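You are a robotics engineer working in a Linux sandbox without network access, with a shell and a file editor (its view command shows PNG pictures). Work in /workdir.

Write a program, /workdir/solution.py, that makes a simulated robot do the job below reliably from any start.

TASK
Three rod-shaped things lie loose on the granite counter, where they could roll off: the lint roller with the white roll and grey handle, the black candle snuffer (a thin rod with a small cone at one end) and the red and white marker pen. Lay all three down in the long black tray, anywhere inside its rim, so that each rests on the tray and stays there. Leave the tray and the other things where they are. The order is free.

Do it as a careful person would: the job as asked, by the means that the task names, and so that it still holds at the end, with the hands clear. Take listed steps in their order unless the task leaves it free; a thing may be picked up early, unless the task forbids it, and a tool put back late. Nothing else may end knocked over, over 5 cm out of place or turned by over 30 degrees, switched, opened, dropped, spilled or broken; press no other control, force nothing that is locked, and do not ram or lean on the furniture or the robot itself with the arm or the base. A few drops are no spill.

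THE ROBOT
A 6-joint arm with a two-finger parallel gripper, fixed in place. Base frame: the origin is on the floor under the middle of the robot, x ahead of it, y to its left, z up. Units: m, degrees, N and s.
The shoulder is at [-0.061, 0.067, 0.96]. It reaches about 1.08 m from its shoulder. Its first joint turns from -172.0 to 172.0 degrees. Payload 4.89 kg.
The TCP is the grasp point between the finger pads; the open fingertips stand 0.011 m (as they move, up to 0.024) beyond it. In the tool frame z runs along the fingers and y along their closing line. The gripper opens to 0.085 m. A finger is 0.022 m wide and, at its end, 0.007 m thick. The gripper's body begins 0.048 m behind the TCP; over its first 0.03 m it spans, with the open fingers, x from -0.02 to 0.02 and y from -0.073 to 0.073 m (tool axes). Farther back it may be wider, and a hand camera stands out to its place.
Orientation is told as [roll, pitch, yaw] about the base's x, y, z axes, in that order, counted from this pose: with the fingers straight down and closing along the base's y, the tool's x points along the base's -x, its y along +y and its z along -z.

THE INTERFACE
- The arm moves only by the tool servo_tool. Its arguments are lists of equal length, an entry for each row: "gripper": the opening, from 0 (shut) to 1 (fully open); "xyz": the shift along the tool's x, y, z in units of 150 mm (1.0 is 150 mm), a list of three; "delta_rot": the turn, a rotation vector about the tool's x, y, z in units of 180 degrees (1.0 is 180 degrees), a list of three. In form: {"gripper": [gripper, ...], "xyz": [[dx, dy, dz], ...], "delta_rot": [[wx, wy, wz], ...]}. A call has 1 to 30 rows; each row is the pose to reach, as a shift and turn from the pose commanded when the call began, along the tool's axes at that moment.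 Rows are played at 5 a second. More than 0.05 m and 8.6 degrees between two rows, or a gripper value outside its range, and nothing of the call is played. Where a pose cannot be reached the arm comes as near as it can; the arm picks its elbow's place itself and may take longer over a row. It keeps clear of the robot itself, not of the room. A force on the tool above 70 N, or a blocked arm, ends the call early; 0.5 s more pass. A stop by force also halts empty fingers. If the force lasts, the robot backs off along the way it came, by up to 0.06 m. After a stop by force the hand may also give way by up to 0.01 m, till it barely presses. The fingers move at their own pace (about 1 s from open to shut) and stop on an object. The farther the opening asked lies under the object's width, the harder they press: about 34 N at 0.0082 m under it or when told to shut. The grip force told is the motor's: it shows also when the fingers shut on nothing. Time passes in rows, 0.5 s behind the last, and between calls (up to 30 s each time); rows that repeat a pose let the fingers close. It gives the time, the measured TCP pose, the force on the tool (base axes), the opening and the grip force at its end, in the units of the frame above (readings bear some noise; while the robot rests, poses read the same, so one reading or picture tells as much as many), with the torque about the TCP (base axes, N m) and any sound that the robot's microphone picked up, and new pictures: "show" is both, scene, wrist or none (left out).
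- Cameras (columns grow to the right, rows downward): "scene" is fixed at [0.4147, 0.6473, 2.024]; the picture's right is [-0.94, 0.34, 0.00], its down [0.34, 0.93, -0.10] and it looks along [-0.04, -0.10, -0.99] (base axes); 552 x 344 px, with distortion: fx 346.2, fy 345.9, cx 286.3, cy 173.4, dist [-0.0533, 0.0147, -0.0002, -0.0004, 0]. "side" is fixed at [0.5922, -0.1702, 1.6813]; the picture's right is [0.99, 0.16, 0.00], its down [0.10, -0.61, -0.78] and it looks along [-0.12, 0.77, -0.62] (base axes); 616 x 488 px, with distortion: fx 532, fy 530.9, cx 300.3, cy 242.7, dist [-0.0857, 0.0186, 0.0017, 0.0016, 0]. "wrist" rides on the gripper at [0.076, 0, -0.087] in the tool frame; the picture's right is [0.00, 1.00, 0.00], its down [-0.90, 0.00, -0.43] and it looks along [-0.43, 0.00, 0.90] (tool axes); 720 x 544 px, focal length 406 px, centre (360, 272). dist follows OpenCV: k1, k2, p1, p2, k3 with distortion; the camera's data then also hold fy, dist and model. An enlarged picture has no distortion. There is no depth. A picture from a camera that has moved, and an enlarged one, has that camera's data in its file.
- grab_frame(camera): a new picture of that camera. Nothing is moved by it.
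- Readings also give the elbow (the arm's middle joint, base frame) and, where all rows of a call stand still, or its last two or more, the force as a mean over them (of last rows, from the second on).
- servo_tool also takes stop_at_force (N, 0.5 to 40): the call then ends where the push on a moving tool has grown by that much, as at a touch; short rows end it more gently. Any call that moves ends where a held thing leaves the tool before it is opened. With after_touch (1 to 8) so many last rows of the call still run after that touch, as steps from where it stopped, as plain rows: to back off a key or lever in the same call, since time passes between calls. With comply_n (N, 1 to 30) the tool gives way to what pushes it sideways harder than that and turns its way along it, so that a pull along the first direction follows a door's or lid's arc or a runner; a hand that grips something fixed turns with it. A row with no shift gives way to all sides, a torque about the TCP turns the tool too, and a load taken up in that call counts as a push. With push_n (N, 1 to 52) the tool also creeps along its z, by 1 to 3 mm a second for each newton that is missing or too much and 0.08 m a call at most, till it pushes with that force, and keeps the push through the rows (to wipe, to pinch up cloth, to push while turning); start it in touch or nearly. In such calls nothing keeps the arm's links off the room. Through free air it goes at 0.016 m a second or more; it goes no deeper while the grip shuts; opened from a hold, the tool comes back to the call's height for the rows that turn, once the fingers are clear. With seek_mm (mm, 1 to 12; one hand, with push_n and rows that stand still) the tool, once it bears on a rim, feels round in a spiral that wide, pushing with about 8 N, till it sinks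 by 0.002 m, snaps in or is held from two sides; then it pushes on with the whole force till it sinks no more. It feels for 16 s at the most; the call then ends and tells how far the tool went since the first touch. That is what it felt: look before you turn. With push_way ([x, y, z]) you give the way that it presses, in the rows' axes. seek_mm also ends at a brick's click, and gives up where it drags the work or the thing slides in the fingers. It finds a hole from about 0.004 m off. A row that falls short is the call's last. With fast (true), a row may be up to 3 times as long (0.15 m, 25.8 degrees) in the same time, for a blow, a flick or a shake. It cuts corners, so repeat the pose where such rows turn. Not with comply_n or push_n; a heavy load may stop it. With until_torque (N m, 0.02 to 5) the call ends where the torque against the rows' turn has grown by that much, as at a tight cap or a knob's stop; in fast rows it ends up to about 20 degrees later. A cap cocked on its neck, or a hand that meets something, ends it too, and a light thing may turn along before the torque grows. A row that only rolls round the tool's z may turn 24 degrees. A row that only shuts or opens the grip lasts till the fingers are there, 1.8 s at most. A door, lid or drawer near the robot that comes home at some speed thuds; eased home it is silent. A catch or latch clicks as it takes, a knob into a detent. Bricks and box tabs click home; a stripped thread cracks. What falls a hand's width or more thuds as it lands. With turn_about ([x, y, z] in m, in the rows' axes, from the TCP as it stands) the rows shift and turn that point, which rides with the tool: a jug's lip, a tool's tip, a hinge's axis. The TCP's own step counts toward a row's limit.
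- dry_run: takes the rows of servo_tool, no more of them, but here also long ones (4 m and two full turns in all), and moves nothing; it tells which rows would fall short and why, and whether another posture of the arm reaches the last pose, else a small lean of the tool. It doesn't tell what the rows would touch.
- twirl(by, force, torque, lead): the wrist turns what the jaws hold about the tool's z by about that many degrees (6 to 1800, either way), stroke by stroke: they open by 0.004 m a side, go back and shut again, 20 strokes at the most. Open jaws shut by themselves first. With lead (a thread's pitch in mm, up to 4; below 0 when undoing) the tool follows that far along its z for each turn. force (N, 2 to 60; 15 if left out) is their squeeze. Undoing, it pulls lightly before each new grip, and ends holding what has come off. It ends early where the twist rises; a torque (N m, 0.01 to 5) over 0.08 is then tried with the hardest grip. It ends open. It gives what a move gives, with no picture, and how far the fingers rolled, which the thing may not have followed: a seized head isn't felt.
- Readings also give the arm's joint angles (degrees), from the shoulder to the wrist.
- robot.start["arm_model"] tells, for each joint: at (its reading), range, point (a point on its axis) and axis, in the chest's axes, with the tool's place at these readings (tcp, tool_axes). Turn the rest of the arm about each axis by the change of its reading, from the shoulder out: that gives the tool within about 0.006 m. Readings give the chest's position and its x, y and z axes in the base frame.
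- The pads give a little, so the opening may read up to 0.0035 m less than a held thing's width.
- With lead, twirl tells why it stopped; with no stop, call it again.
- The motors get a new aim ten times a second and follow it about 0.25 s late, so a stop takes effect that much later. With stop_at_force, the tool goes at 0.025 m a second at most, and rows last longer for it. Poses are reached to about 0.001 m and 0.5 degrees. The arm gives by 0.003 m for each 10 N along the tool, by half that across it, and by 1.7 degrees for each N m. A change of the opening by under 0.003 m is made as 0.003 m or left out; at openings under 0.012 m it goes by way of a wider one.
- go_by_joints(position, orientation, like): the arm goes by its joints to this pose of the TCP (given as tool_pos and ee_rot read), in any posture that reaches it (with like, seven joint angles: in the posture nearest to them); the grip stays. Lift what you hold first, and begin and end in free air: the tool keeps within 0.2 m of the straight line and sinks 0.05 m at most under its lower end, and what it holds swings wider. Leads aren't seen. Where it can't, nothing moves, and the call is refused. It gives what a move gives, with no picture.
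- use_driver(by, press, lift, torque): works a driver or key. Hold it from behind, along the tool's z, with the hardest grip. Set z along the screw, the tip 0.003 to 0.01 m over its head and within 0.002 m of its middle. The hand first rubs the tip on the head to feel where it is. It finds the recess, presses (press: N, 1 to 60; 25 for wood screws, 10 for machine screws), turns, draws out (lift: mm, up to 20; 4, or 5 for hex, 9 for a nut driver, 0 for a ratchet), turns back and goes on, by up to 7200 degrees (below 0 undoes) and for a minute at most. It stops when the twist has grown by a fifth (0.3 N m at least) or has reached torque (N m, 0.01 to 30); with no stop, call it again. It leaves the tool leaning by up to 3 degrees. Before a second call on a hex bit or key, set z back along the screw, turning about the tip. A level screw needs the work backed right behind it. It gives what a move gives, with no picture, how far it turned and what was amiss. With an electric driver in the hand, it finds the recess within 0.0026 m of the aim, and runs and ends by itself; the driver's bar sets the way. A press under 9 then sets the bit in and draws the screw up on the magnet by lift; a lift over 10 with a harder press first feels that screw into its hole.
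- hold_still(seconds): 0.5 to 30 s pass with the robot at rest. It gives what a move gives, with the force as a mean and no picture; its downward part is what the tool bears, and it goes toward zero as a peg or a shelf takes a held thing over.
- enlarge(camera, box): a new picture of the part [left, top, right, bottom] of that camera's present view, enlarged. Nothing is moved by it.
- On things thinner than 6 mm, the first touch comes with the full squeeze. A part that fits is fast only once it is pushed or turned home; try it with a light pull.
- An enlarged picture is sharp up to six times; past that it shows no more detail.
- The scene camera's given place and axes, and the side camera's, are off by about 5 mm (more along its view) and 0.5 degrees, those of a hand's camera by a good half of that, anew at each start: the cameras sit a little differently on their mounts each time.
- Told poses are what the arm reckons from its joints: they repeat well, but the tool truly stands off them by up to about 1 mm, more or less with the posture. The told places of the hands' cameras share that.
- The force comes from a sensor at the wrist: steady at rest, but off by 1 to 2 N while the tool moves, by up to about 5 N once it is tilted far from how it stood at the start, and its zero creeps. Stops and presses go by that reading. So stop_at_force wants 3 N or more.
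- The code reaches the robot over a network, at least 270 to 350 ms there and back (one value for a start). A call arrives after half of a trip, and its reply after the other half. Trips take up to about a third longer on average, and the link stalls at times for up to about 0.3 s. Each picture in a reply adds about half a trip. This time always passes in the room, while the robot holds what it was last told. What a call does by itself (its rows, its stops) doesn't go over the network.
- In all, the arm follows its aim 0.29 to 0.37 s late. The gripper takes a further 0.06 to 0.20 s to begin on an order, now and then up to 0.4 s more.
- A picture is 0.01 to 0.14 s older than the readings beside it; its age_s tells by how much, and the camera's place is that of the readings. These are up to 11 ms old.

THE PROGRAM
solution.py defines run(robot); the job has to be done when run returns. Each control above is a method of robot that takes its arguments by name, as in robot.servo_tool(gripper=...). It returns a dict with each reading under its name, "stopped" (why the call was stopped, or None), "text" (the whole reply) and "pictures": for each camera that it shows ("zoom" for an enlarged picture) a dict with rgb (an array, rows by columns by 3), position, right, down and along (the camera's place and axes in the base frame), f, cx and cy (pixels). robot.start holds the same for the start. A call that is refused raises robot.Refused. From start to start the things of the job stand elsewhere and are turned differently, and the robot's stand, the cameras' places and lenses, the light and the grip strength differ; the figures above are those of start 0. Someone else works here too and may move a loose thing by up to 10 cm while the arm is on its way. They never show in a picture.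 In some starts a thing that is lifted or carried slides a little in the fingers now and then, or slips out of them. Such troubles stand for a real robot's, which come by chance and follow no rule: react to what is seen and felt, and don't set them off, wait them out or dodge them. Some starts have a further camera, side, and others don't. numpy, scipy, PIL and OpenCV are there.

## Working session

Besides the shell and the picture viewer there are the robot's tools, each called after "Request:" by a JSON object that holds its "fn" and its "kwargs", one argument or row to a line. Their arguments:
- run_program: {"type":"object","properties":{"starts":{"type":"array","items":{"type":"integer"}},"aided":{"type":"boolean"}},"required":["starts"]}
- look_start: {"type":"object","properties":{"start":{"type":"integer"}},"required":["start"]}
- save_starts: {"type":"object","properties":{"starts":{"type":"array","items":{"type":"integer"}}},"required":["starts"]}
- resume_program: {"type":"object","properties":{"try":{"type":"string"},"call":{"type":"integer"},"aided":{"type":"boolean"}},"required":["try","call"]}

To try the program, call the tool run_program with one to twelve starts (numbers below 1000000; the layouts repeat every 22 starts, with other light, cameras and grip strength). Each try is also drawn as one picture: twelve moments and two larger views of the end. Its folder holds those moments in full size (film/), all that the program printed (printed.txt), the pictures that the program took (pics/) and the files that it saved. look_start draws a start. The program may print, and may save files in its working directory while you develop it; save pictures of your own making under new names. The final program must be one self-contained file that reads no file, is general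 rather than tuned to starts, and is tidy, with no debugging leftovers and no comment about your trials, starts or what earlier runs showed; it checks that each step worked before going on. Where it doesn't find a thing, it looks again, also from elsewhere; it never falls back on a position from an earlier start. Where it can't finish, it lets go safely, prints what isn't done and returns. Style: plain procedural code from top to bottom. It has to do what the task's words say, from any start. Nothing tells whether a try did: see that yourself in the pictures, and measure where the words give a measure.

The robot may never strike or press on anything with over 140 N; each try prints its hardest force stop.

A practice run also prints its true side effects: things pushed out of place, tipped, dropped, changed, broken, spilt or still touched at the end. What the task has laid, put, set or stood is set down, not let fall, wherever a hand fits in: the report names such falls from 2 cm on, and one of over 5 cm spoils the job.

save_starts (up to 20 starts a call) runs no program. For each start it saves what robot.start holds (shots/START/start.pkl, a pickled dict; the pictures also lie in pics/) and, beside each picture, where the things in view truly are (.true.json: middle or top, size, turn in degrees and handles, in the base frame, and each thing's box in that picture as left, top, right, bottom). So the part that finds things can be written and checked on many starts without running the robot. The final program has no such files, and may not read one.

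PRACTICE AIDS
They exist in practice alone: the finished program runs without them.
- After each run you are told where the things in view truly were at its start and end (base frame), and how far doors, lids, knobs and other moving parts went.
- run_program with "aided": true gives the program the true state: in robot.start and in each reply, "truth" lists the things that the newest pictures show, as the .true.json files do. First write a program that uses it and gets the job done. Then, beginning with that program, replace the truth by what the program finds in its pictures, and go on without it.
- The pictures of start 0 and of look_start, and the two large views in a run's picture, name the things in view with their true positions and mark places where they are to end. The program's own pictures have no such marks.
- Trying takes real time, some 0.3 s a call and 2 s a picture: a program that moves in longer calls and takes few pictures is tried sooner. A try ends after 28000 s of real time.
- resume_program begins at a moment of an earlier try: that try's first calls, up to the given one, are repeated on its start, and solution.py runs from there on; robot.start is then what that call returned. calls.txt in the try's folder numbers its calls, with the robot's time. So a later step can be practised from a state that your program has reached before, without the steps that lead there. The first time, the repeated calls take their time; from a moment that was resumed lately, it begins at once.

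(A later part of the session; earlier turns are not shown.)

```bash
cd /workdir && cat dev.py m2.py t_plan.py mont.py; ls runs; ls runs/004_start0
```

```text
import pickle,json,os,cv2
import numpy as np
S=np.sqrt(.5)
def load(s):
    d=pickle.load(open(f'shots/{s}/start.pkl','rb'))
    th={}
    for c in d['pictures']:
        for t in json.load(open(f'shots/{s}/pics/000_{c}.true.json'))['things']:
            th[t['name']]=t
    return d,th
def proj(p,P):
    q=P-np.asarray(p['position'])
    z=q@np.asarray(p['along']); x=q@np.asarray(p['right'])/z; y=q@np.asarray(p['down'])/z
    if 'dist' in p and p['dist'] is not None:
        k1,k2,p1,p2,k3=p['dist']; r=x*x+y*y; g=1+k1*r+k2*r*r+k3*r**3
        x,y=x*g+2*p1*x*y+p2*(r+2*x*x), y*g+p1*(r+2*y*y)+2*p2*x*y
    return np.stack([p['cx']+p['f']*x,p['cy']+p.get('fy',p['f'])*y],-1)
def ad(x,y): return (x-y)*S,(x+y)*S
def xy(a,d): return (a+d)*S,(d-a)*S
def ortho(p,a0,a1,d0,d1,z,res):
    A,D=np.meshgrid(np.arange(a0,a1,res),np.arange(d1,d0,-res))
    X,Y=xy(A,D); uv=proj(p,np.stack([X,Y,np.full_like(X,z)],-1)).astype(np.float32)
    return cv2.remap(p['rgb'],uv[...,0],uv[...,1],cv2.INTER_CUBIC)
def ref(s):
    d,th=load(s%22)
    if s%22==3: return REF3
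    return ad(*th['black tray']['top'][:2])
REF3=(0.2,0.8)
from dev import *
from scipy.spatial.transform import Rotation as Rot
from scipy.optimize import least_squares
import time
V=pickle.load(open('runs/003_start1/views.pkl','rb'))
d,th=load(1); r=ref(1)
w=[V[i]['pictures']['wrist'] for i in range(4)]
def cam(p,c):
    A=np.array([p['right'],p['down'],p['along']]).T
    B=A@Rot.from_rotvec(c[3:6]).as_matrix()
    return dict(p,position=p['position']+A@c[:3],right=B[:,0],down=B[:,1],along=B[:,2])
def back(p,uv,z):
    ray=p['along']+((uv[:,:1]-p['cx'])*p['right']+(uv[:,1:]-p['cy'])*p['down'])/p['f']
    return p['position']+ray*((z-p['position'][2])/ray[:,2:])
t=time.time()
res=.001; a0,a1,d0,d1=r[0]-.75,r[0]+.3,r[1]-.07,r[1]+.35
O=[cv2.cvtColor(ortho(p,a0,a1,d0,d1,.934,res),cv2.COLOR_RGB2GRAY).astype(np.float32) for p in w]
O=[np.log(o+8) for o in O]; O=[cv2.GaussianBlur(o,(0,0),1)-cv2.GaussianBlur(o,(0,0),6) for o in O]
M=[]
def W(q): 
    X,Y=xy(a0+q[:,0]*res,d1-q[:,1]*res); return np.stack([X,Y,X*0+.934],-1)
for i in range(4):
  for j in range(i):
    A=[];B=[]
    for y in range(32,O[0].shape[0]-32,25):
      for x in range(32,O[0].shape[1]-32,25):
        T=O[i][y-16:y+17,x-16:x+17]
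        if T.std()<.04 or T.std()>.3: continue
        m=cv2.matchTemplate(O[j][y-31:y+32,x-31:x+32],T,cv2.TM_CCOEFF_NORMED)
        _,v,_,(u,k)=cv2.minMaxLoc(m)
        if v>.85 and 0<u<30 and 0<k<30:
            du=.5*(m[k,u-1]-m[k,u+1])/(m[k,u-1]-2*v+m[k,u+1]); dk=.5*(m[k-1,u]-m[k+1,u])/(m[k-1,u]-2*v+m[k+1,u])
            A.append((x,y));B.append((x+u+du-15,y+k+dk-15))
    if A:
        A=np.array(A,float);B=np.array(B); print(i,j,len(A),np.median(B-A,0))
        M.append((i,j,proj(w[i],W(A)),proj(w[j],W(B))))
def f(c): 
    z=.934+(c[6] if len(c)>6 else 0)
    return np.concatenate([(back(cam(w[i],c),A,z)-back(cam(w[j],c),B,z))[:,:2].ravel() for i,j,A,B in M])*1000
for n in (7,6):
    s=least_squares(f,np.zeros(n),loss='cauchy',f_scale=.5,x_scale=.003); print(np.round(s.x*1000,2),np.median(abs(s.fun)),time.time()-t)
w=[cam(p,s.x) for p in w]
pickle.dump(w,open('v/w1.pkl','wb'))
rows=[]
for p in w[:2]:
    im=ortho(p,r[0]-.8,r[0]+.4,r[1]-.12,r[1]+.46,.934,0.0008)[...,::-1].copy(); im=(255*(im/255.)**.7).astype(np.uint8)
    for a in np.arange(-.8,.45,.1):
        x=int(round((a+.8)/.0008)); cv2.line(im,(x,0),(x,2000),(255,255,0),1); cv2.putText(im,f'{a:.1f}',(x,12),0,.4,(255,255,255))
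    for dd in np.arange(-.1,.5,.1):
        y=int(round((.46-dd)/.0008)); cv2.line(im,(0,y),(2000,y),(255,255,0),1); cv2.putText(im,f'{dd:.1f}',(0,y),0,.4,(255,255,255))
    rows.append(im)
cv2.imwrite('v/a.png',np.vstack(rows))
import time,sys
exec(''.join(open(f'src/{f}.py').read() for f in ('a_head','b_geom','d_plan')))
import dev
np.set_printoptions(precision=3,suppress=True,linewidth=200)
def true_world(s):
    d,th=dev.load(s); r=dev.ref(s)
    w={}
    P=lambda a,dd,yaw=0: np.array([*dev.xy(r[0]+a,r[1]+dd),COUNTER_Z,yaw,0])
    w['counter']=P(-.294,-.073,-45*DEG); w['cookie tin']=P(-.56,.051); w['penguin']=P(-.018,.0976)
    t=th['black tray']; w['tray']=np.array([*t['top'][:2],COUNTER_Z,t['yaw']*DEG,0])
    for n in RODS: w[n]=np.array([*th[n]['centre'][:2],COUNTER_Z,th[n]['yaw']*DEG,0])
    return w
if __name__=='__main__':
  for s in map(int,sys.argv[1:]):
    w=true_world(s); todo=list(RODS)
    for n in RODS:
        t=time.time(); todo.remove(n)
        p=plan_transfer(w,n,list_grips(w,n),todo)
        if p is None: print(s,n,'NONE',len(list_grips(w,n))); continue
        g=p['grip']; pose=p['pose']; sl=p['slot']
        print(s,n[:6],f'c={p["cost"]:.1f} s={g[0]:.3f} roll={g[2]/DEG:.0f} pitch={g[3]/DEG:.0f} bite={tip_depth(width_at(n,g[0]))-g[4]:.4f} gap={p["gap"]:.3f} yaw {pose[3]/DEG:.0f}->{p["goal"][3]/DEG:.0f} r{p["goal"][4]/DEG:.0f} slot',local(w['tray'],sl[:3])[:2],f'{wrap(sl[3]-w["tray"][3])/DEG:.0f} h={max(q[2] for q in p["route"])-pose[2]:.3f} n={len(p["route"])} free={room(np.c_[placed(sl,balls_of(n)[:,:3]),balls_of(n)[:,3]][None],obstacles(w,[n]+todo))[0]:.4f} t={time.time()-t:.1f}')
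        w[n]=sl
import sys,pickle,cv2,numpy as np
L=pickle.load(open(sys.argv[1]+'/log.pkl','rb'))['log']
sel=[int(a) for a in sys.argv[2:]] or range(len(L))
ims=[]
n=6 if len(sel)>12 else 4 if len(sel)>4 else 2
w=min(720,1920//n); h=w*544//720
for i in sel:
    im=cv2.resize(cv2.imdecode(L[i]['pic']['rgb'],1)[...,::-1],(w,h),interpolation=cv2.INTER_AREA).copy()
    cv2.putText(im,f"{i} {L[i]['tag']}",(3,14),0,.5,(0,255,255),1); ims.append(im)
while len(ims)%n: ims.append(ims[0]*0)
cv2.imwrite('/workdir/v/a.png',np.vstack([np.hstack(ims[i:i+n]) for i in range(0,len(ims),n)]))
003_start1
004_start0
004_start1
calls.txt
film
film.png
log.pkl
pics
printed.txt
solution.py
```

Request:
{"fn": "run_program", "kwargs": {
  "starts": [2,3,4,5,6,7,8,9],
  "aided": true
}}

```text
start 2: the program ran to its end; ended at 153 s after 75 calls; force stops 0; side effects: none; picture: runs/005_start2/film.png
truly, at the start (base frame, m): candle snuffer middle [0.381, 0.666, 0.956], turned -45.0 degrees; black tray top [0.732, 0.329, 0.938], turned -45.0 degrees; lint roller middle [0.524, 0.678, 0.96], turned -45.0 degrees; marker pen middle [0.565, 0.523, 0.943], turned 45.0 degrees
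truly, at the end (base frame, m): candle snuffer middle [0.704, 0.398, 0.96], turned 138.0 degrees; black tray top [0.732, 0.329, 0.938], turned -45.0 degrees; lint roller middle [0.775, 0.284, 0.964], turned -48.0 degrees; marker pen middle [0.643, 0.393, 0.947], turned 129.0 degrees; cookie tin lid middle [0.371, 0.76, 1.155], turned -45.0 degrees; tall cookie tin middle [0.371, 0.76, 1.048], turned -45.0 degrees; ceramic cottage middle [0.673, 0.67, 1.354], turned -45.0 degrees; pottery penguin middle [0.788, 0.411, 0.994], turned -75.0 degrees
2
[{'name': 'lint roller', 'centre': [0.776, 0.286, 0.995], 'size': [0.217, 0.051, 0.051], 'yaw': -48.0, 'tilt': 2, 'foot_top_z': [0.967, 1.023], 'handles': [[0.738, 0.327, 0.996]]}]
[82.4] gap 0.0511 F [0.1, 0.5, -0.5] M [-0.06, 0.01, -0.01] stop None near [ 0.0001 -0.0001  0.0054 -0.0035  0.0052 -0.0035]
[85.2] gap 0.0511 F [0.1, 0.8, 0.0] M [-0.14, -0.03, 0.02] stop stopped in row 9: the force on the tool changed by as much as was asked; the commanded pose now lies on the row's line, as far along as the tool got touch [ 0.0005  0.0001  0.0012 -0.0035  0.0017  0.0052]
[{'name': 'lint roller', 'centre': [0.776, 0.285, 0.964], 'size': [0.217, 0.051, 0.051], 'yaw': -48.0, 'tilt': 3, 'foot_top_z': [0.937, 0.991], 'handles': [[0.739, 0.327, 0.964]]}]
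[87.7] gap 0.0604 F [0.1, 0.8, 0.4] M [-0.11, 0.04, 0.01] stop None open
== candle snuffer [ 0.015   3.1416  0.     -0.1745  0.006 ] [ 0.3923  0.6547  0.9733  2.3562  0.     -0.1745] [ 0.6921  0.4102  0.9773 -0.733   0.     -0.1745]
[113.7] gap 0.0228 F [-0.3, -0.3, 0.5] M [0.02, -0.04, -0.01] stop None down [ 0.0007 -0.0003 -0.0004  0.      0.     -0.0017]
[116.0] gap 0.0047 F [-0.2, 0.0, 0.6] M [0.01, -0.03, -0.01] stop None shut 27.3
[{'name': 'candle snuffer', 'centre': [0.381, 0.666, 0.956], 'size': [0.218, 0.034, 0.045], 'yaw': -45.0, 'tilt': 1, 'foot_top_z': [0.933, 0.98]}]
[118.5] gap 0.0047 F [0.4, -0.5, -0.5] M [0.07, 0.06, 0.0] stop None carry
[121.7] gap 0.0047 F [-0.6, -0.2, -0.5] M [0.02, -0.08, 0.01] stop None carry
[128.1] gap 0.0047 F [1.2, 0.5, -0.6] M [-0.06, 0.15, -0.01] stop None carry
[131.3] gap 0.0047 F [0.3, 1.2, -0.3] M [-0.16, 0.04, 0.02] stop None carry
    above candle snuffer candle snuffer moved [ 0.323 -0.268] -177 [0.969, 1.016] 1
[{'name': 'candle snuffer', 'centre': [0.704, 0.398, 0.992], 'size': [0.218, 0.034, 0.045], 'yaw': 138.0, 'tilt': 1, 'foot_top_z': [0.969, 1.016]}]
[134.6] gap 0.0047 F [0.8, -0.2, 0.2] M [0.03, 0.09, 0.0] stop None near [ 0.0001 -0.0002  0.0058 -0.007   0.      0.0017]
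[137.5] gap 0.0047 F [0.6, 0.7, 1.1] M [-0.15, 0.04, -0.03] stop stopped in row 10: the force on the tool changed by as much as was asked; the commanded pose now lies on the row's line, as far along as the tool got touch [-0.0003  0.     -0.0003  0.0017  0.     -0.0017]
[{'name': 'candle snuffer', 'centre': [0.704, 0.398, 0.96], 'size': [0.218, 0.034, 0.045], 'yaw': 138.0, 'tilt': 1, 'foot_top_z': [0.937, 0.984]}]
[139.6] gap 0.0141 F [0.9, 0.7, 0.2] M [-0.08, 0.12, -0.02] stop None open

start 3: the program ran to its end; ended at 140 s after 76 calls; force stops 0; side effects: none; picture: runs/005_start3/film.png
truly, at the start (base frame, m): candle snuffer middle [0.382, 0.695, 0.956], turned 129.0 degrees; black tray top [0.643, 0.605, 0.938], turned -138.0 degrees; lint roller middle [0.541, 0.835, 0.96], turned -136.0 degrees; marker pen middle [0.554, 0.684, 0.943], turned -113.0 degrees
truly, at the end (base frame, m): candle snuffer middle [0.668, 0.668, 0.96], turned 36.0 degrees; black tray top [0.643, 0.605, 0.938], turned -137.0 degrees; lint roller middle [0.593, 0.567, 0.964], turned -134.0 degrees; marker pen middle [0.694, 0.628, 0.947], turned -132.0 degrees; cookie tin lid middle [0.335, 0.867, 1.155], turned -45.0 degrees; tall cookie tin middle [0.335, 0.867, 1.048], turned -45.0 degrees; ceramic cottage middle [0.674, 0.74, 1.354], turned -45.0 degrees; long black tray middle [0.643, 0.605, 0.945], turned -137.0 degrees; pottery penguin middle [0.751, 0.518, 0.994], turned -75.0 degrees
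lint roller', 'centre': [0.594, 0.566, 0.995], 'size': [0.217, 0.051, 0.051], 'yaw': -134.0, 'tilt': 14, 'foot_top_z': [0.963, 1.027], 'handles': [[0.634, 0.607, 0.994]]}]
[78.6] gap 0.0515 F [0.2, -0.4, -0.9] M [0.07, 0.02, 0.04] stop None near [ 0.0002  0.0003  0.0047 -0.0006 -0.0016 -0.0052]
[81.3] gap 0.0515 F [0.4, -0.2, 0.3] M [0.08, -0.02, 0.02] stop stopped in row 9: the force on the tool changed by as much as was asked; the commanded pose now lies on the row's line, as far along as the tool got touch [ 0.0005 -0.0002  0.0006 -0.0006 -0.0016 -0.007 ]
[{'name': 'lint roller', 'centre': [0.594, 0.566, 0.964], 'size': [0.217, 0.051, 0.051], 'yaw': -134.0, 'tilt': 14, 'foot_top_z': [0.933, 0.995], 'handles': [[0.633, 0.606, 0.964]]}]
[83.6] gap 0.0605 F [0.0, 0.1, 0.6] M [-0.01, 0.02, 0.01] stop None open
== candle snuffer [ 0.015   0.      0.     -0.5236  0.006 ] [ 0.3744  0.7043  0.9726  2.2515  0.     -0.5236] [ 0.6844  0.681   0.9766  0.6283  0.     -0.5236]
    hover candle snuffer candle snuffer moved [0.085 0.037] -19 [0.933, 0.98] 0
== candle snuffer [ 0.015   0.      0.     -0.5236  0.006 ] [ 0.4629  0.7433  0.9726  1.9199  0.     -0.5236] [ 0.6844  0.681   0.9766  0.6283  0.     -0.5236]
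[109.9] gap 0.0218 F [0.7, -0.3, -0.3] M [0.06, 0.07, 0.09] stop None down [ 0.0005  0.0005 -0.0003  0.0061  0.0015 -0.0035]
[112.2] gap 0.0047 F [0.9, -0.4, -0.5] M [0.1, 0.1, 0.11] stop None shut 31.4
[{'name': 'candle snuffer', 'centre': [0.468, 0.733, 0.956], 'size': [0.218, 0.034, 0.045], 'yaw': 111.0, 'tilt': 1, 'foot_top_z': [0.933, 0.98]}]
[114.7] gap 0.0047 F [1.1, 0.0, -1.5] M [0.05, 0.14, 0.11] stop None carry
[118.2] gap 0.0043 F [0.4, -0.3, 0.2] M [0.05, 0.1, 0.05] stop None carry
    above candle snuffer candle snuffer moved [ 0.199 -0.065] -75 [0.971, 1.022] 2
[{'name': 'candle snuffer', 'centre': [0.667, 0.668, 0.996], 'size': [0.218, 0.034, 0.045], 'yaw': 36.0, 'tilt': 2, 'foot_top_z': [0.971, 1.022]}]
[121.5] gap 0.0043 F [0.3, -0.5, 0.1] M [0.07, 0.07, 0.05] stop None near [ 0.0004 -0.0001  0.005  -0.      0.      0.    ]
[125.4] gap 0.0043 F [0.9, 0.2, 2.9] M [-0.12, 0.32, 0.04] stop None touch [ 0.0003 -0.0003 -0.0047 -0.      0.      0.007 ]
[{'name': 'candle snuffer', 'centre': [0.668, 0.668, 0.961], 'size': [0.218, 0.034, 0.045], 'yaw': 36.0, 'tilt': 1, 'foot_top_z': [0.937, 0.984]}]
[127.5] gap 0.014 F [0.5, -0.6, 1.0] M [0.06, 0.1, 0.06] stop None open
    laid candle snuffer candle snuffer moved [-0.0067 -0.0059] 0 [0.937, 0.984] 0

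start 4: the program ran to its end; ended at 189 s after 95 calls; force stops 0; side effects: none; picture: runs/005_start4/film.png
truly, at the start (base frame, m): candle snuffer middle [0.378, 0.767, 0.956], turned -41.0 degrees; black tray top [0.754, 0.448, 0.938], turned -45.0 degrees; lint roller middle [0.546, 0.798, 0.96], turned -45.0 degrees; marker pen middle [0.516, 0.625, 0.943], turned 125.0 degrees
truly, at the end (base frame, m): candle snuffer middle [0.729, 0.516, 0.96], turned 138.0 degrees; black tray top [0.756, 0.446, 0.938], turned -45.0 degrees; lint roller middle [0.801, 0.404, 0.964], turned -48.0 degrees; marker pen middle [0.666, 0.512, 0.947], turned 129.0 degrees; cookie tin lid middle [0.393, 0.88, 1.155], turned -45.0 degrees; tall cookie tin middle [0.393, 0.88, 1.048], turned -45.0 degrees; ceramic cottage middle [0.709, 0.776, 1.354], turned -45.0 degrees; pottery penguin middle [0.809, 0.531, 0.994], turned -75.0 degrees
 [0.217, 0.051, 0.051], 'yaw': -48.0, 'tilt': 68, 'foot_top_z': [0.962, 1.03], 'handles': [[0.761, 0.444, 0.996]]}]
[120.7] gap 0.0513 F [-0.3, -0.4, -0.2] M [0.06, -0.04, 0.01] stop None near [ 0.0004  0.0002  0.0049  0.0053  0.007  -0.0035]
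[123.2] gap 0.0513 F [0.2, 0.1, 0.1] M [0.03, 0.14, 0.04] stop stopped in row 8: the force on the tool changed by as much as was asked; the commanded pose now lies on the row's line, as far along as the tool got touch [ 0.0003  0.0004  0.0008 -0.0035 -0.0035  0.    ]
[{'name': 'lint roller', 'centre': [0.8, 0.403, 0.964], 'size': [0.217, 0.051, 0.051], 'yaw': -48.0, 'tilt': 68, 'foot_top_z': [0.93, 0.997], 'handles': [[0.762, 0.445, 0.964]]}]
[125.4] gap 0.0603 F [0.5, 0.0, 0.1] M [-0.01, 0.07, 0.03] stop None open
    laid lint roller lint roller moved [0.0019 0.0011] 0 [0.931, 0.996] 72
== candle snuffer [ 0.015   3.1416  0.     -0.1745  0.006 ] [ 0.3901  0.7565  0.9733  2.426   0.     -0.1745] [ 0.7161  0.5272  0.9773 -0.733   0.     -0.1745]
[149.7] gap 0.0225 F [0.1, -0.3, 0.6] M [0.05, 0.01, 0.02] stop None down [ 0.0002 -0.0003  0.0002  0.0073  0.0017 -0.    ]
[152.5] gap 0.0048 F [0.3, -0.2, 0.3] M [0.03, 0.07, 0.04] stop None shut 26.1
[{'name': 'candle snuffer', 'centre': [0.378, 0.767, 0.956], 'size': [0.218, 0.034, 0.045], 'yaw': -40.0, 'tilt': 1, 'foot_top_z': [0.933, 0.98]}]
[154.9] gap 0.0048 F [-0.5, -0.9, -0.9] M [0.15, -0.05, -0.02] stop None carry
[158.7] gap 0.0048 F [0.0, 0.4, 0.5] M [-0.07, -0.01, 0.03] stop None carry
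[165.2] gap 0.0048 F [1.0, 0.1, -0.8] M [-0.01, 0.13, -0.03] stop None carry
[168.2] gap 0.0048 F [0.7, 0.7, -0.8] M [-0.14, 0.09, -0.03] stop None carry
    above candle snuffer candle snuffer moved [ 0.35  -0.252] 178 [0.968, 1.015] 1
[{'name': 'candle snuffer', 'centre': [0.728, 0.515, 0.992], 'size': [0.218, 0.034, 0.045], 'yaw': 138.0, 'tilt': 1, 'foot_top_z': [0.968, 1.015]}]
[171.4] gap 0.0048 F [1.4, 0.0, -0.4] M [0.0, 0.17, -0.01] stop None near [ 0.0002  0.0002  0.0054 -0.0035  0.      0.0035]
[174.1] gap 0.0048 F [1.5, -0.6, 0.8] M [0.15, 0.25, -0.01] stop stopped in row 10: the force on the tool changed by as much as was asked; the commanded pose now lies on the row's line, as far along as the tool got touch [0.0003 0.0004 0.0001 0.0017 0.     0.    ]
[{'name': 'candle snuffer', 'centre': [0.729, 0.516, 0.96], 'size': [0.218, 0.034, 0.045], 'yaw': 138.0, 'tilt': 1, 'foot_top_z': [0.937, 0.984]}]
[176.4] gap 0.0141 F [1.6, -0.4, 0.0] M [0.06, 0.22, -0.01] stop None open

start 5: the program ran to its end; ended at 227 s after 113 calls; force stops 0; side effects: none; picture: runs/005_start5/film.png
truly, at the start (base frame, m): candle snuffer middle [0.282, 0.765, 0.956], turned -45.0 degrees; black tray top [0.633, 0.428, 0.938], turned -45.0 degrees; lint roller middle [0.472, 0.776, 0.96], turned -112.0 degrees; marker pen middle [0.501, 0.646, 0.943], turned 58.0 degrees; cookie tin lid middle [0.272, 0.859, 1.155], turned -45.0 degrees
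truly, at the end (base frame, m): candle snuffer middle [0.661, 0.358, 0.96], turned -42.0 degrees; black tray top [0.633, 0.428, 0.938], turned -45.0 degrees; lint roller middle [0.588, 0.47, 0.964], turned 132.0 degrees; marker pen middle [0.725, 0.366, 0.947], turned 129.0 degrees; cookie tin lid middle [0.272, 0.859, 1.155], turned -45.0 degrees; tall cookie tin middle [0.272, 0.859, 1.048], turned -45.0 degrees; ceramic cottage middle [0.603, 0.74, 1.354], turned -45.0 degrees; pottery penguin middle [0.688, 0.511, 0.994], turned -75.0 degrees
7  0.0035]
[155.4] gap 0.0048 F [0.1, 0.2, 0.1] M [-0.03, -0.01, 0.04] stop None shut 31.6
[{'name': 'candle snuffer', 'centre': [0.331, 0.718, 0.956], 'size': [0.218, 0.034, 0.045], 'yaw': -45.0, 'tilt': 0, 'foot_top_z': [0.933, 0.98]}]
[158.0] gap 0.0048 F [0.2, 0.2, -0.6] M [-0.03, 0.03, 0.0] stop None carry
[160.3] gap 0.0 F [-0.5, 0.5, -0.3] M [-0.08, -0.05, -0.01] stop stopped in row 7: the held thing left the tool; the commanded pose is now the measured one carry
    above candle snuffer candle snuffer moved [ 0.04  -0.035] 0 [0.933, 0.98] 0
[{'name': 'candle snuffer', 'centre': [0.371, 0.683, 0.956], 'size': [0.218, 0.034, 0.045], 'yaw': -45.0, 'tilt': 0, 'foot_top_z': [0.933, 0.98]}]
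[162.7] gap 0.014 F [-0.5, 0.7, -0.3] M [-0.11, -0.05, -0.01] stop None open
    laid candle snuffer candle snuffer moved [-0.29    0.3255] -3 [0.933, 0.98] 0
== candle snuffer [0.015  3.1416 0.     0.     0.006 ] [0.3816 0.6724 0.9734 2.3562 0.     0.    ] [0.6722 0.3475 0.9774 2.4086 0.     0.    ]
[188.7] gap 0.0232 F [0.1, 0.3, 0.5] M [-0.05, 0.0, 0.02] stop None down [-0.     -0.0001  0.0002 -0.0035 -0.0052 -0.0017]
[191.4] gap 0.0048 F [0.1, 0.0, 0.5] M [-0.05, 0.01, 0.01] stop None shut 32.2
[{'name': 'candle snuffer', 'centre': [0.371, 0.683, 0.956], 'size': [0.218, 0.034, 0.045], 'yaw': -45.0, 'tilt': 0, 'foot_top_z': [0.933, 0.98]}]
[194.0] gap 0.0048 F [-0.1, 0.3, -0.8] M [-0.03, 0.0, 0.0] stop None carry
[197.8] gap 0.0048 F [-0.1, 0.6, -1.0] M [-0.08, 0.01, 0.01] stop None carry
[199.7] gap 0.0048 F [0.1, 0.3, -0.7] M [-0.01, 0.02, 0.01] stop None carry
[203.5] gap 0.0048 F [0.1, 0.5, -0.6] M [-0.08, 0.06, 0.03] stop None carry
    above candle snuffer candle snuffer moved [ 0.291 -0.325] 3 [0.969, 1.018] 1
[{'name': 'candle snuffer', 'centre': [0.662, 0.358, 0.993], 'size': [0.218, 0.034, 0.045], 'yaw': -42.0, 'tilt': 1, 'foot_top_z': [0.969, 1.018]}]
[206.8] gap 0.0048 F [0.2, -0.1, -0.5] M [0.01, 0.03, 0.03] stop None near [-0.0004  0.0001  0.0052  0.0017 -0.0035 -0.0017]
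[209.4] gap 0.0048 F [0.3, 0.3, 0.7] M [-0.07, 0.02, 0.01] stop stopped in row 9: the force on the tool changed by as much as was asked; the commanded pose now lies on the row's line, as far along as the tool got touch [-0.0002  0.0002  0.0004  0.0017 -0.0035 -0.0052]
[{'name': 'candle snuffer', 'centre': [0.661, 0.358, 0.96], 'size': [0.218, 0.034, 0.045], 'yaw': -42.0, 'tilt': 0, 'foot_top_z': [0.937, 0.984]}]
[211.6] gap 0.014 F [0.2, 0.3, 0.0] M [-0.05, 0.02, 0.03] stop None open

start 6: the program ran to its end; ended at 146 s after 75 calls; force stops 0; side effects: none; picture: runs/005_start6/film.png
truly, at the start (base frame, m): candle snuffer middle [0.414, 0.598, 0.956], turned 143.0 degrees; black tray top [0.729, 0.332, 0.938], turned -45.0 degrees; lint roller middle [0.581, 0.67, 0.96], turned -149.0 degrees; marker pen middle [0.563, 0.526, 0.943], turned 45.0 degrees; long black tray middle [0.729, 0.332, 0.945], turned -45.0 degrees
truly, at the end (base frame, m): candle snuffer middle [0.701, 0.403, 0.96], turned 138.0 degrees; black tray top [0.729, 0.332, 0.938], turned -45.0 degrees; lint roller middle [0.772, 0.289, 0.964], turned -48.0 degrees; marker pen middle [0.64, 0.396, 0.947], turned 129.0 degrees; cookie tin lid middle [0.368, 0.763, 1.155], turned -45.0 degrees; tall cookie tin middle [0.368, 0.763, 1.048], turned -45.0 degrees; ceramic cottage middle [0.674, 0.67, 1.354], turned -45.0 degrees; pottery penguin middle [0.785, 0.414, 0.994], turned -75.0 degrees
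101 [0.969, 1.021] 1
[{'name': 'lint roller', 'centre': [0.773, 0.289, 0.995], 'size': [0.217, 0.051, 0.051], 'yaw': -48.0, 'tilt': 1, 'foot_top_z': [0.969, 1.021], 'handles': [[0.736, 0.331, 0.995]]}]
[80.1] gap 0.0512 F [-0.7, 0.3, -0.6] M [-0.09, -0.08, 0.0] stop None near [-0.0002  0.      0.0054  0.0055  0.0017 -0.0017]
[82.8] gap 0.0512 F [-0.3, 0.2, 0.3] M [-0.12, -0.1, 0.02] stop stopped in row 9: the force on the tool changed by as much as was asked; the commanded pose now lies on the row's line, as far along as the tool got touch [-0.0001  0.0004  0.0001  0.0055  0.0017  0.0017]
[{'name': 'lint roller', 'centre': [0.772, 0.289, 0.964], 'size': [0.217, 0.051, 0.051], 'yaw': -48.0, 'tilt': 1, 'foot_top_z': [0.938, 0.99], 'handles': [[0.734, 0.331, 0.964]]}]
[84.8] gap 0.0601 F [-0.3, 0.2, 0.4] M [-0.06, -0.05, 0.01] stop None open
== candle snuffer [0.015 0.    0.    0.    0.006] [0.402  0.607  0.9734 2.4958 0.     0.    ] [0.6898 0.4125 0.9774 2.4086 0.     0.    ]
[110.3] gap 0.0229 F [-0.7, -0.4, 0.3] M [0.05, -0.11, 0.0] stop None down [ 0.0002 -0.0001  0.      0.0018 -0.0035  0.0052]
[112.8] gap 0.0048 F [-0.7, -0.2, 0.6] M [0.04, -0.11, -0.01] stop None shut 38.5
[{'name': 'candle snuffer', 'centre': [0.414, 0.598, 0.956], 'size': [0.218, 0.034, 0.045], 'yaw': 143.0, 'tilt': 1, 'foot_top_z': [0.933, 0.98]}]
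[115.2] gap 0.0048 F [-0.1, 0.2, -0.1] M [-0.05, -0.03, -0.02] stop None carry
[118.3] gap 0.0048 F [-0.6, 0.2, -0.4] M [-0.05, -0.1, 0.0] stop None carry
[120.1] gap 0.0048 F [-0.6, -0.2, -0.8] M [0.01, -0.1, 0.0] stop None carry
[123.2] gap 0.0048 F [-0.7, 0.3, -0.6] M [-0.07, -0.11, 0.0] stop None carry
    above candle snuffer candle snuffer moved [ 0.287 -0.195] -5 [0.968, 1.016] 1
[{'name': 'candle snuffer', 'centre': [0.701, 0.403, 0.992], 'size': [0.218, 0.034, 0.045], 'yaw': 138.0, 'tilt': 1, 'foot_top_z': [0.968, 1.016]}]
[126.5] gap 0.0048 F [0.0, -0.5, -0.1] M [0.06, -0.01, 0.0] stop None near [ 0.0004  0.0001  0.0053 -0.0018 -0.0035 -0.0017]
[129.3] gap 0.0048 F [-0.3, -0.4, 1.0] M [0.03, -0.01, 0.02] stop stopped in row 10: the force on the tool changed by as much as was asked; the commanded pose now lies on the row's line, as far along as the tool got touch [ 0.0002 -0.0001  0.0002  0.     -0.0035  0.0052]
[{'name': 'candle snuffer', 'centre': [0.701, 0.403, 0.96], 'size': [0.218, 0.034, 0.045], 'yaw': 138.0, 'tilt': 1, 'foot_top_z': [0.937, 0.984]}]
[131.3] gap 0.0141 F [-0.5, 0.1, 0.3] M [-0.02, -0.09, 0.0] stop None open

start 7: the program ran to its end; ended at 154 s after 75 calls; force stops 0; side effects: none; picture: runs/005_start7/film.png
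truly, at the start (base frame, m): candle snuffer middle [0.387, 0.73, 0.956], turned -45.0 degrees; black tray top [0.738, 0.393, 0.938], turned -45.0 degrees; lint roller middle [0.511, 0.728, 0.96], turned 127.0 degrees; marker pen middle [0.522, 0.578, 0.943], turned 132.0 degrees
truly, at the end (base frame, m): candle snuffer middle [0.766, 0.322, 0.96], turned -42.0 degrees; black tray top [0.738, 0.393, 0.938], turned -45.0 degrees; lint roller middle [0.694, 0.437, 0.964], turned 132.0 degrees; marker pen middle [0.829, 0.331, 0.947], turned 129.0 degrees; cookie tin lid middle [0.378, 0.824, 1.155], turned -45.0 degrees; tall cookie tin middle [0.378, 0.824, 1.048], turned -45.0 degrees; ceramic cottage middle [0.674, 0.74, 1.354], turned -45.0 degrees; pottery penguin middle [0.794, 0.476, 0.994], turned -75.0 degrees
.291] 5 [0.969, 1.022] 1
[{'name': 'lint roller', 'centre': [0.695, 0.437, 0.995], 'size': [0.217, 0.051, 0.051], 'yaw': 132.0, 'tilt': 1, 'foot_top_z': [0.969, 1.022], 'handles': [[0.733, 0.395, 0.995]]}]
[85.3] gap 0.0516 F [0.0, 0.5, -0.3] M [-0.11, 0.0, 0.01] stop None near [ 0.0003  0.0012  0.0056  0.0034 -0.0017  0.0057]
[88.2] gap 0.0516 F [0.3, 0.3, 0.7] M [-0.01, 0.01, 0.02] stop stopped in row 10: the force on the tool changed by as much as was asked; the commanded pose now lies on the row's line, as far along as the tool got touch [ 0.0002 -0.0002  0.0004  0.0028  0.0001 -0.0013]
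[{'name': 'lint roller', 'centre': [0.694, 0.437, 0.964], 'size': [0.217, 0.051, 0.051], 'yaw': 132.0, 'tilt': 1, 'foot_top_z': [0.937, 0.99], 'handles': [[0.732, 0.395, 0.963]]}]
[90.5] gap 0.0604 F [0.2, 0.1, 0.4] M [-0.03, 0.03, 0.01] stop None open
== candle snuffer [ 0.015   3.1416  0.     -0.1745  0.006 ] [ 0.3983  0.7187  0.9733  2.3562  0.     -0.1745] [ 0.7779  0.3118  0.9773  2.4086  0.     -0.1745]
[116.2] gap 0.0232 F [1.0, -0.6, 1.1] M [0.06, 0.12, 0.02] stop None down [-0.0007  0.0002  0.0001 -0.0021 -0.0017 -0.0035]
[118.6] gap 0.0048 F [1.2, -0.9, 1.1] M [0.1, 0.15, 0.02] stop None shut 28.8
[{'name': 'candle snuffer', 'centre': [0.387, 0.73, 0.956], 'size': [0.218, 0.034, 0.045], 'yaw': -45.0, 'tilt': 0, 'foot_top_z': [0.933, 0.98]}]
[121.1] gap 0.0048 F [0.7, -0.7, -0.8] M [0.1, 0.11, 0.01] stop None carry
[127.1] gap 0.0048 F [0.4, -0.4, -0.3] M [0.05, 0.06, 0.01] stop None carry
[129.0] gap 0.0048 F [0.4, -0.2, -0.6] M [0.03, 0.05, 0.01] stop None carry
[131.4] gap 0.0048 F [1.0, -0.3, 0.1] M [0.03, 0.12, 0.02] stop None carry
    above candle snuffer candle snuffer moved [ 0.379 -0.407] 3 [0.969, 1.02] 2
[{'name': 'candle snuffer', 'centre': [0.766, 0.323, 0.994], 'size': [0.218, 0.034, 0.045], 'yaw': -42.0, 'tilt': 2, 'foot_top_z': [0.969, 1.02]}]
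[134.7] gap 0.0048 F [1.0, -0.6, 0.3] M [0.08, 0.12, 0.03] stop None near [ 0.0002 -0.0002  0.0051  0.0006 -0.0069  0.0035]
[138.0] gap 0.0048 F [0.8, -0.2, 0.5] M [0.07, 0.1, 0.03] stop stopped in row 12: the force on the tool changed by as much as was asked; the commanded pose now lies on the row's line, as far along as the tool got touch [-0.      0.0002 -0.0019  0.0008 -0.0052 -0.    ]
[{'name': 'candle snuffer', 'centre': [0.766, 0.322, 0.96], 'size': [0.218, 0.034, 0.045], 'yaw': -42.0, 'tilt': 0, 'foot_top_z': [0.937, 0.984]}]
[140.1] gap 0.014 F [0.8, -0.5, 0.3] M [0.07, 0.1, 0.02] stop None open

start 8: the program ran to its end; ended at 179 s after 93 calls; force stops 0; side effects: none; picture: runs/005_start8/film.png
truly, at the start (base frame, m): candle snuffer middle [0.353, 0.693, 0.956], turned -45.0 degrees; black tray top [0.704, 0.356, 0.938], turned -45.0 degrees; lint roller middle [0.525, 0.737, 0.96], turned 174.0 degrees; marker pen middle [0.503, 0.559, 0.943], turned -27.0 degrees; cookie tin lid middle [0.344, 0.788, 1.155], turned -45.0 degrees; tall cookie tin middle [0.344, 0.788, 1.048], turned -45.0 degrees
truly, at the end (base frame, m): candle snuffer middle [0.774, 0.329, 0.96], turned -47.0 degrees; black tray top [0.704, 0.356, 0.938], turned -45.0 degrees; lint roller middle [0.661, 0.402, 0.964], turned 138.0 degrees; marker pen middle [0.768, 0.267, 0.946], turned -39.0 degrees; cookie tin lid middle [0.344, 0.788, 1.155], turned -45.0 degrees; tall cookie tin middle [0.344, 0.788, 1.048], turned -45.0 degrees; ceramic cottage middle [0.638, 0.705, 1.354], turned -45.0 degrees; pottery penguin middle [0.761, 0.438, 0.994], turned -75.0 degrees
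1], 'yaw': 138.0, 'tilt': 14, 'foot_top_z': [0.965, 1.027], 'handles': [[0.701, 0.363, 0.996]]}]
[115.0] gap 0.0515 F [0.7, 0.2, -1.3] M [-0.03, 0.08, 0.0] stop None near [ 0.     -0.0005  0.0051  0.0007 -0.007  -0.0006]
[117.5] gap 0.0515 F [0.1, 0.2, 1.0] M [-0.05, 0.0, 0.01] stop stopped in row 8: the force on the tool changed by as much as was asked; the commanded pose now lies on the row's line, as far along as the tool got touch [-0.0001 -0.0005  0.0007  0.0005 -0.007   0.0012]
[{'name': 'lint roller', 'centre': [0.66, 0.4, 0.964], 'size': [0.217, 0.051, 0.051], 'yaw': 138.0, 'tilt': 13, 'foot_top_z': [0.933, 0.995], 'handles': [[0.702, 0.363, 0.964]]}]
[119.5] gap 0.0605 F [-0.1, 0.7, 0.8] M [-0.08, 0.0, 0.01] stop None open
    laid lint roller lint roller moved [0.0011 0.0019] 0 [0.931, 0.996] 18
== candle snuffer [ 0.015   3.1416  0.     -0.1745  0.006 ] [ 0.3643  0.6817  0.9733  2.3562  0.     -0.1745] [ 0.7852  0.3161  0.9773  2.3038  0.     -0.1745]
[144.7] gap 0.023 F [-0.4, -0.8, 0.2] M [0.09, -0.07, -0.04] stop None down [ 0.0005 -0.0006 -0.0003 -0.0035  0.     -0.0035]
[147.1] gap 0.0047 F [-0.3, -0.6, 0.1] M [0.07, -0.05, -0.04] stop None shut 39.2
[{'name': 'candle snuffer', 'centre': [0.353, 0.693, 0.956], 'size': [0.218, 0.034, 0.045], 'yaw': -45.0, 'tilt': 2, 'foot_top_z': [0.933, 0.98]}]
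[149.4] gap 0.0047 F [-0.8, -0.6, -0.2] M [0.08, -0.13, -0.05] stop None carry
[155.3] gap 0.0047 F [-1.0, -0.8, -0.1] M [0.1, -0.14, -0.06] stop None carry
[155.3] gap 0.0047 F [-1.0, -0.8, -0.1] M [0.1, -0.14, -0.06] stop None carry
[157.6] gap 0.0047 F [-0.7, -0.9, -0.1] M [0.11, -0.11, -0.05] stop None carry
    above candle snuffer candle snuffer moved [ 0.421 -0.363] -2 [0.968, 1.016] 2
[{'name': 'candle snuffer', 'centre': [0.774, 0.33, 0.992], 'size': [0.218, 0.034, 0.045], 'yaw': -47.0, 'tilt': 2, 'foot_top_z': [0.968, 1.016]}]
[160.8] gap 0.0047 F [-0.7, -1.3, -0.2] M [0.18, -0.11, -0.05] stop None near [-0.0004 -0.0007  0.0055 -0.0044 -0.0052  0.0017]
[163.7] gap 0.0047 F [-0.3, -1.2, 1.6] M [0.26, -0.04, -0.06] stop stopped in row 11: the force on the tool changed by as much as was asked; the commanded pose now lies on the row's line, as far along as the tool got touch [-0.0002  0.     -0.0001  0.002   0.0017 -0.    ]
[{'name': 'candle snuffer', 'centre': [0.774, 0.329, 0.961], 'size': [0.218, 0.034, 0.045], 'yaw': -47.0, 'tilt': 1, 'foot_top_z': [0.937, 0.985]}]
[165.7] gap 0.014 F [-0.8, -1.0, 0.5] M [0.13, -0.13, -0.05] stop None open

start 9: the program ran to its end; ended at 147 s after 71 calls; force stops 0; side effects: none; picture: runs/005_start9/film.png
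truly, at the start (base frame, m): candle snuffer middle [0.36, 0.687, 0.956], turned -45.0 degrees; black tray top [0.711, 0.35, 0.938], turned -45.0 degrees; lint roller middle [0.519, 0.626, 0.96], turned 46.0 degrees; marker pen middle [0.576, 0.577, 0.943], turned 26.0 degrees; long black tray middle [0.711, 0.35, 0.945], turned -45.0 degrees; pottery penguin middle [0.767, 0.432, 0.994], turned -75.0 degrees
truly, at the end (base frame, m): candle snuffer middle [0.729, 0.369, 0.964], turned -47.0 degrees; black tray top [0.711, 0.35, 0.938], turned -45.0 degrees; lint roller middle [0.664, 0.392, 0.964], turned 129.0 degrees; marker pen middle [0.722, 0.439, 0.973], turned 70.0 degrees; cookie tin lid middle [0.35, 0.781, 1.155], turned -45.0 degrees; tall cookie tin middle [0.35, 0.781, 1.048], turned -45.0 degrees; ceramic cottage middle [0.674, 0.67, 1.354], turned -45.0 degrees
 0.996]]}]
[74.2] gap 0.0513 F [0.5, 0.0, -1.6] M [-0.02, 0.09, 0.02] stop None near [-0.0007  0.0003  0.0055  0.0016 -0.0003 -0.0036]
[77.0] gap 0.0513 F [0.2, 0.6, 0.2] M [-0.12, 0.02, 0.04] stop stopped in row 9: the force on the tool changed by as much as was asked; the commanded pose now lies on the row's line, as far along as the tool got touch [-0.0002  0.0001  0.0004  0.0012 -0.0002 -0.0018]
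[{'name': 'lint roller', 'centre': [0.662, 0.39, 0.964], 'size': [0.217, 0.051, 0.051], 'yaw': 129.0, 'tilt': 29, 'foot_top_z': [0.928, 0.999], 'handles': [[0.698, 0.347, 0.964]]}]
[79.5] gap 0.0603 F [0.3, 0.5, 0.1] M [-0.09, 0.05, 0.04] stop None open
    laid lint roller lint roller moved [0.0023 0.0022] 0 [0.928, 1.0] 36
== candle snuffer [0.015  0.     0.     0.5236 0.006 ] [ 0.3727  0.6743  0.9726 -0.7854  0.      0.5236] [ 0.7435  0.3572  0.9766 -0.8901  0.      0.5236]
[111.4] gap 0.0229 F [0.5, 0.2, -0.2] M [-0.02, 0.05, 0.09] stop None down [ 0.0001  0.0003  0.      0.0035 -0.003  -0.0017]
[113.9] gap 0.0049 F [0.6, 0.2, -0.4] M [0.02, 0.1, 0.08] stop None shut 18.4
[{'name': 'candle snuffer', 'centre': [0.36, 0.687, 0.956], 'size': [0.218, 0.034, 0.045], 'yaw': -45.0, 'tilt': 1, 'foot_top_z': [0.933, 0.98]}]
[116.5] gap 0.0049 F [0.6, 0.7, -1.7] M [-0.04, 0.12, 0.09] stop None carry
[122.0] gap 0.0049 F [0.8, 0.1, -1.4] M [0.01, 0.11, 0.08] stop None carry
[123.9] gap 0.0049 F [0.9, 0.4, -1.7] M [-0.01, 0.14, 0.09] stop None carry
[126.1] gap 0.0049 F [1.3, -0.1, -1.2] M [0.04, 0.15, 0.11] stop None carry
    above candle snuffer candle snuffer moved [ 0.372 -0.316] -6 [0.969, 1.016] 1
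[{'name': 'candle snuffer', 'centre': [0.732, 0.371, 0.993], 'size': [0.218, 0.034, 0.045], 'yaw': -51.0, 'tilt': 1, 'foot_top_z': [0.969, 1.016]}]
[129.5] gap 0.0049 F [1.4, -0.1, -0.7] M [0.01, 0.2, 0.15] stop stopped in row 9: the force on the tool changed by as much as was asked; the commanded pose now lies on the row's line, as far along as the tool got near [-0.0001 -0.0005  0.0078  0.0018 -0.003   0.007 ]
    touch candle snuffer marker pen moved [-0.005 -0.004] 7 [0.938, 1.01] 24
[{'name': 'candle snuffer', 'centre': [0.732, 0.371, 0.969], 'size': [0.218, 0.034, 0.045], 'yaw': -50.0, 'tilt': 5, 'foot_top_z': [0.941, 0.996]}]
[132.0] gap 0.0139 F [1.4, 0.0, -0.5] M [0.01, 0.17, 0.14] stop None open
    laid candle snuffer candle snuffer moved [-0.0032 -0.0022] 4 [0.938, 0.991] 3
    laid candle snuffer marker pen moved [-0.006 -0.001] 6 [0.935, 1.01] 27
NO PLAN
```

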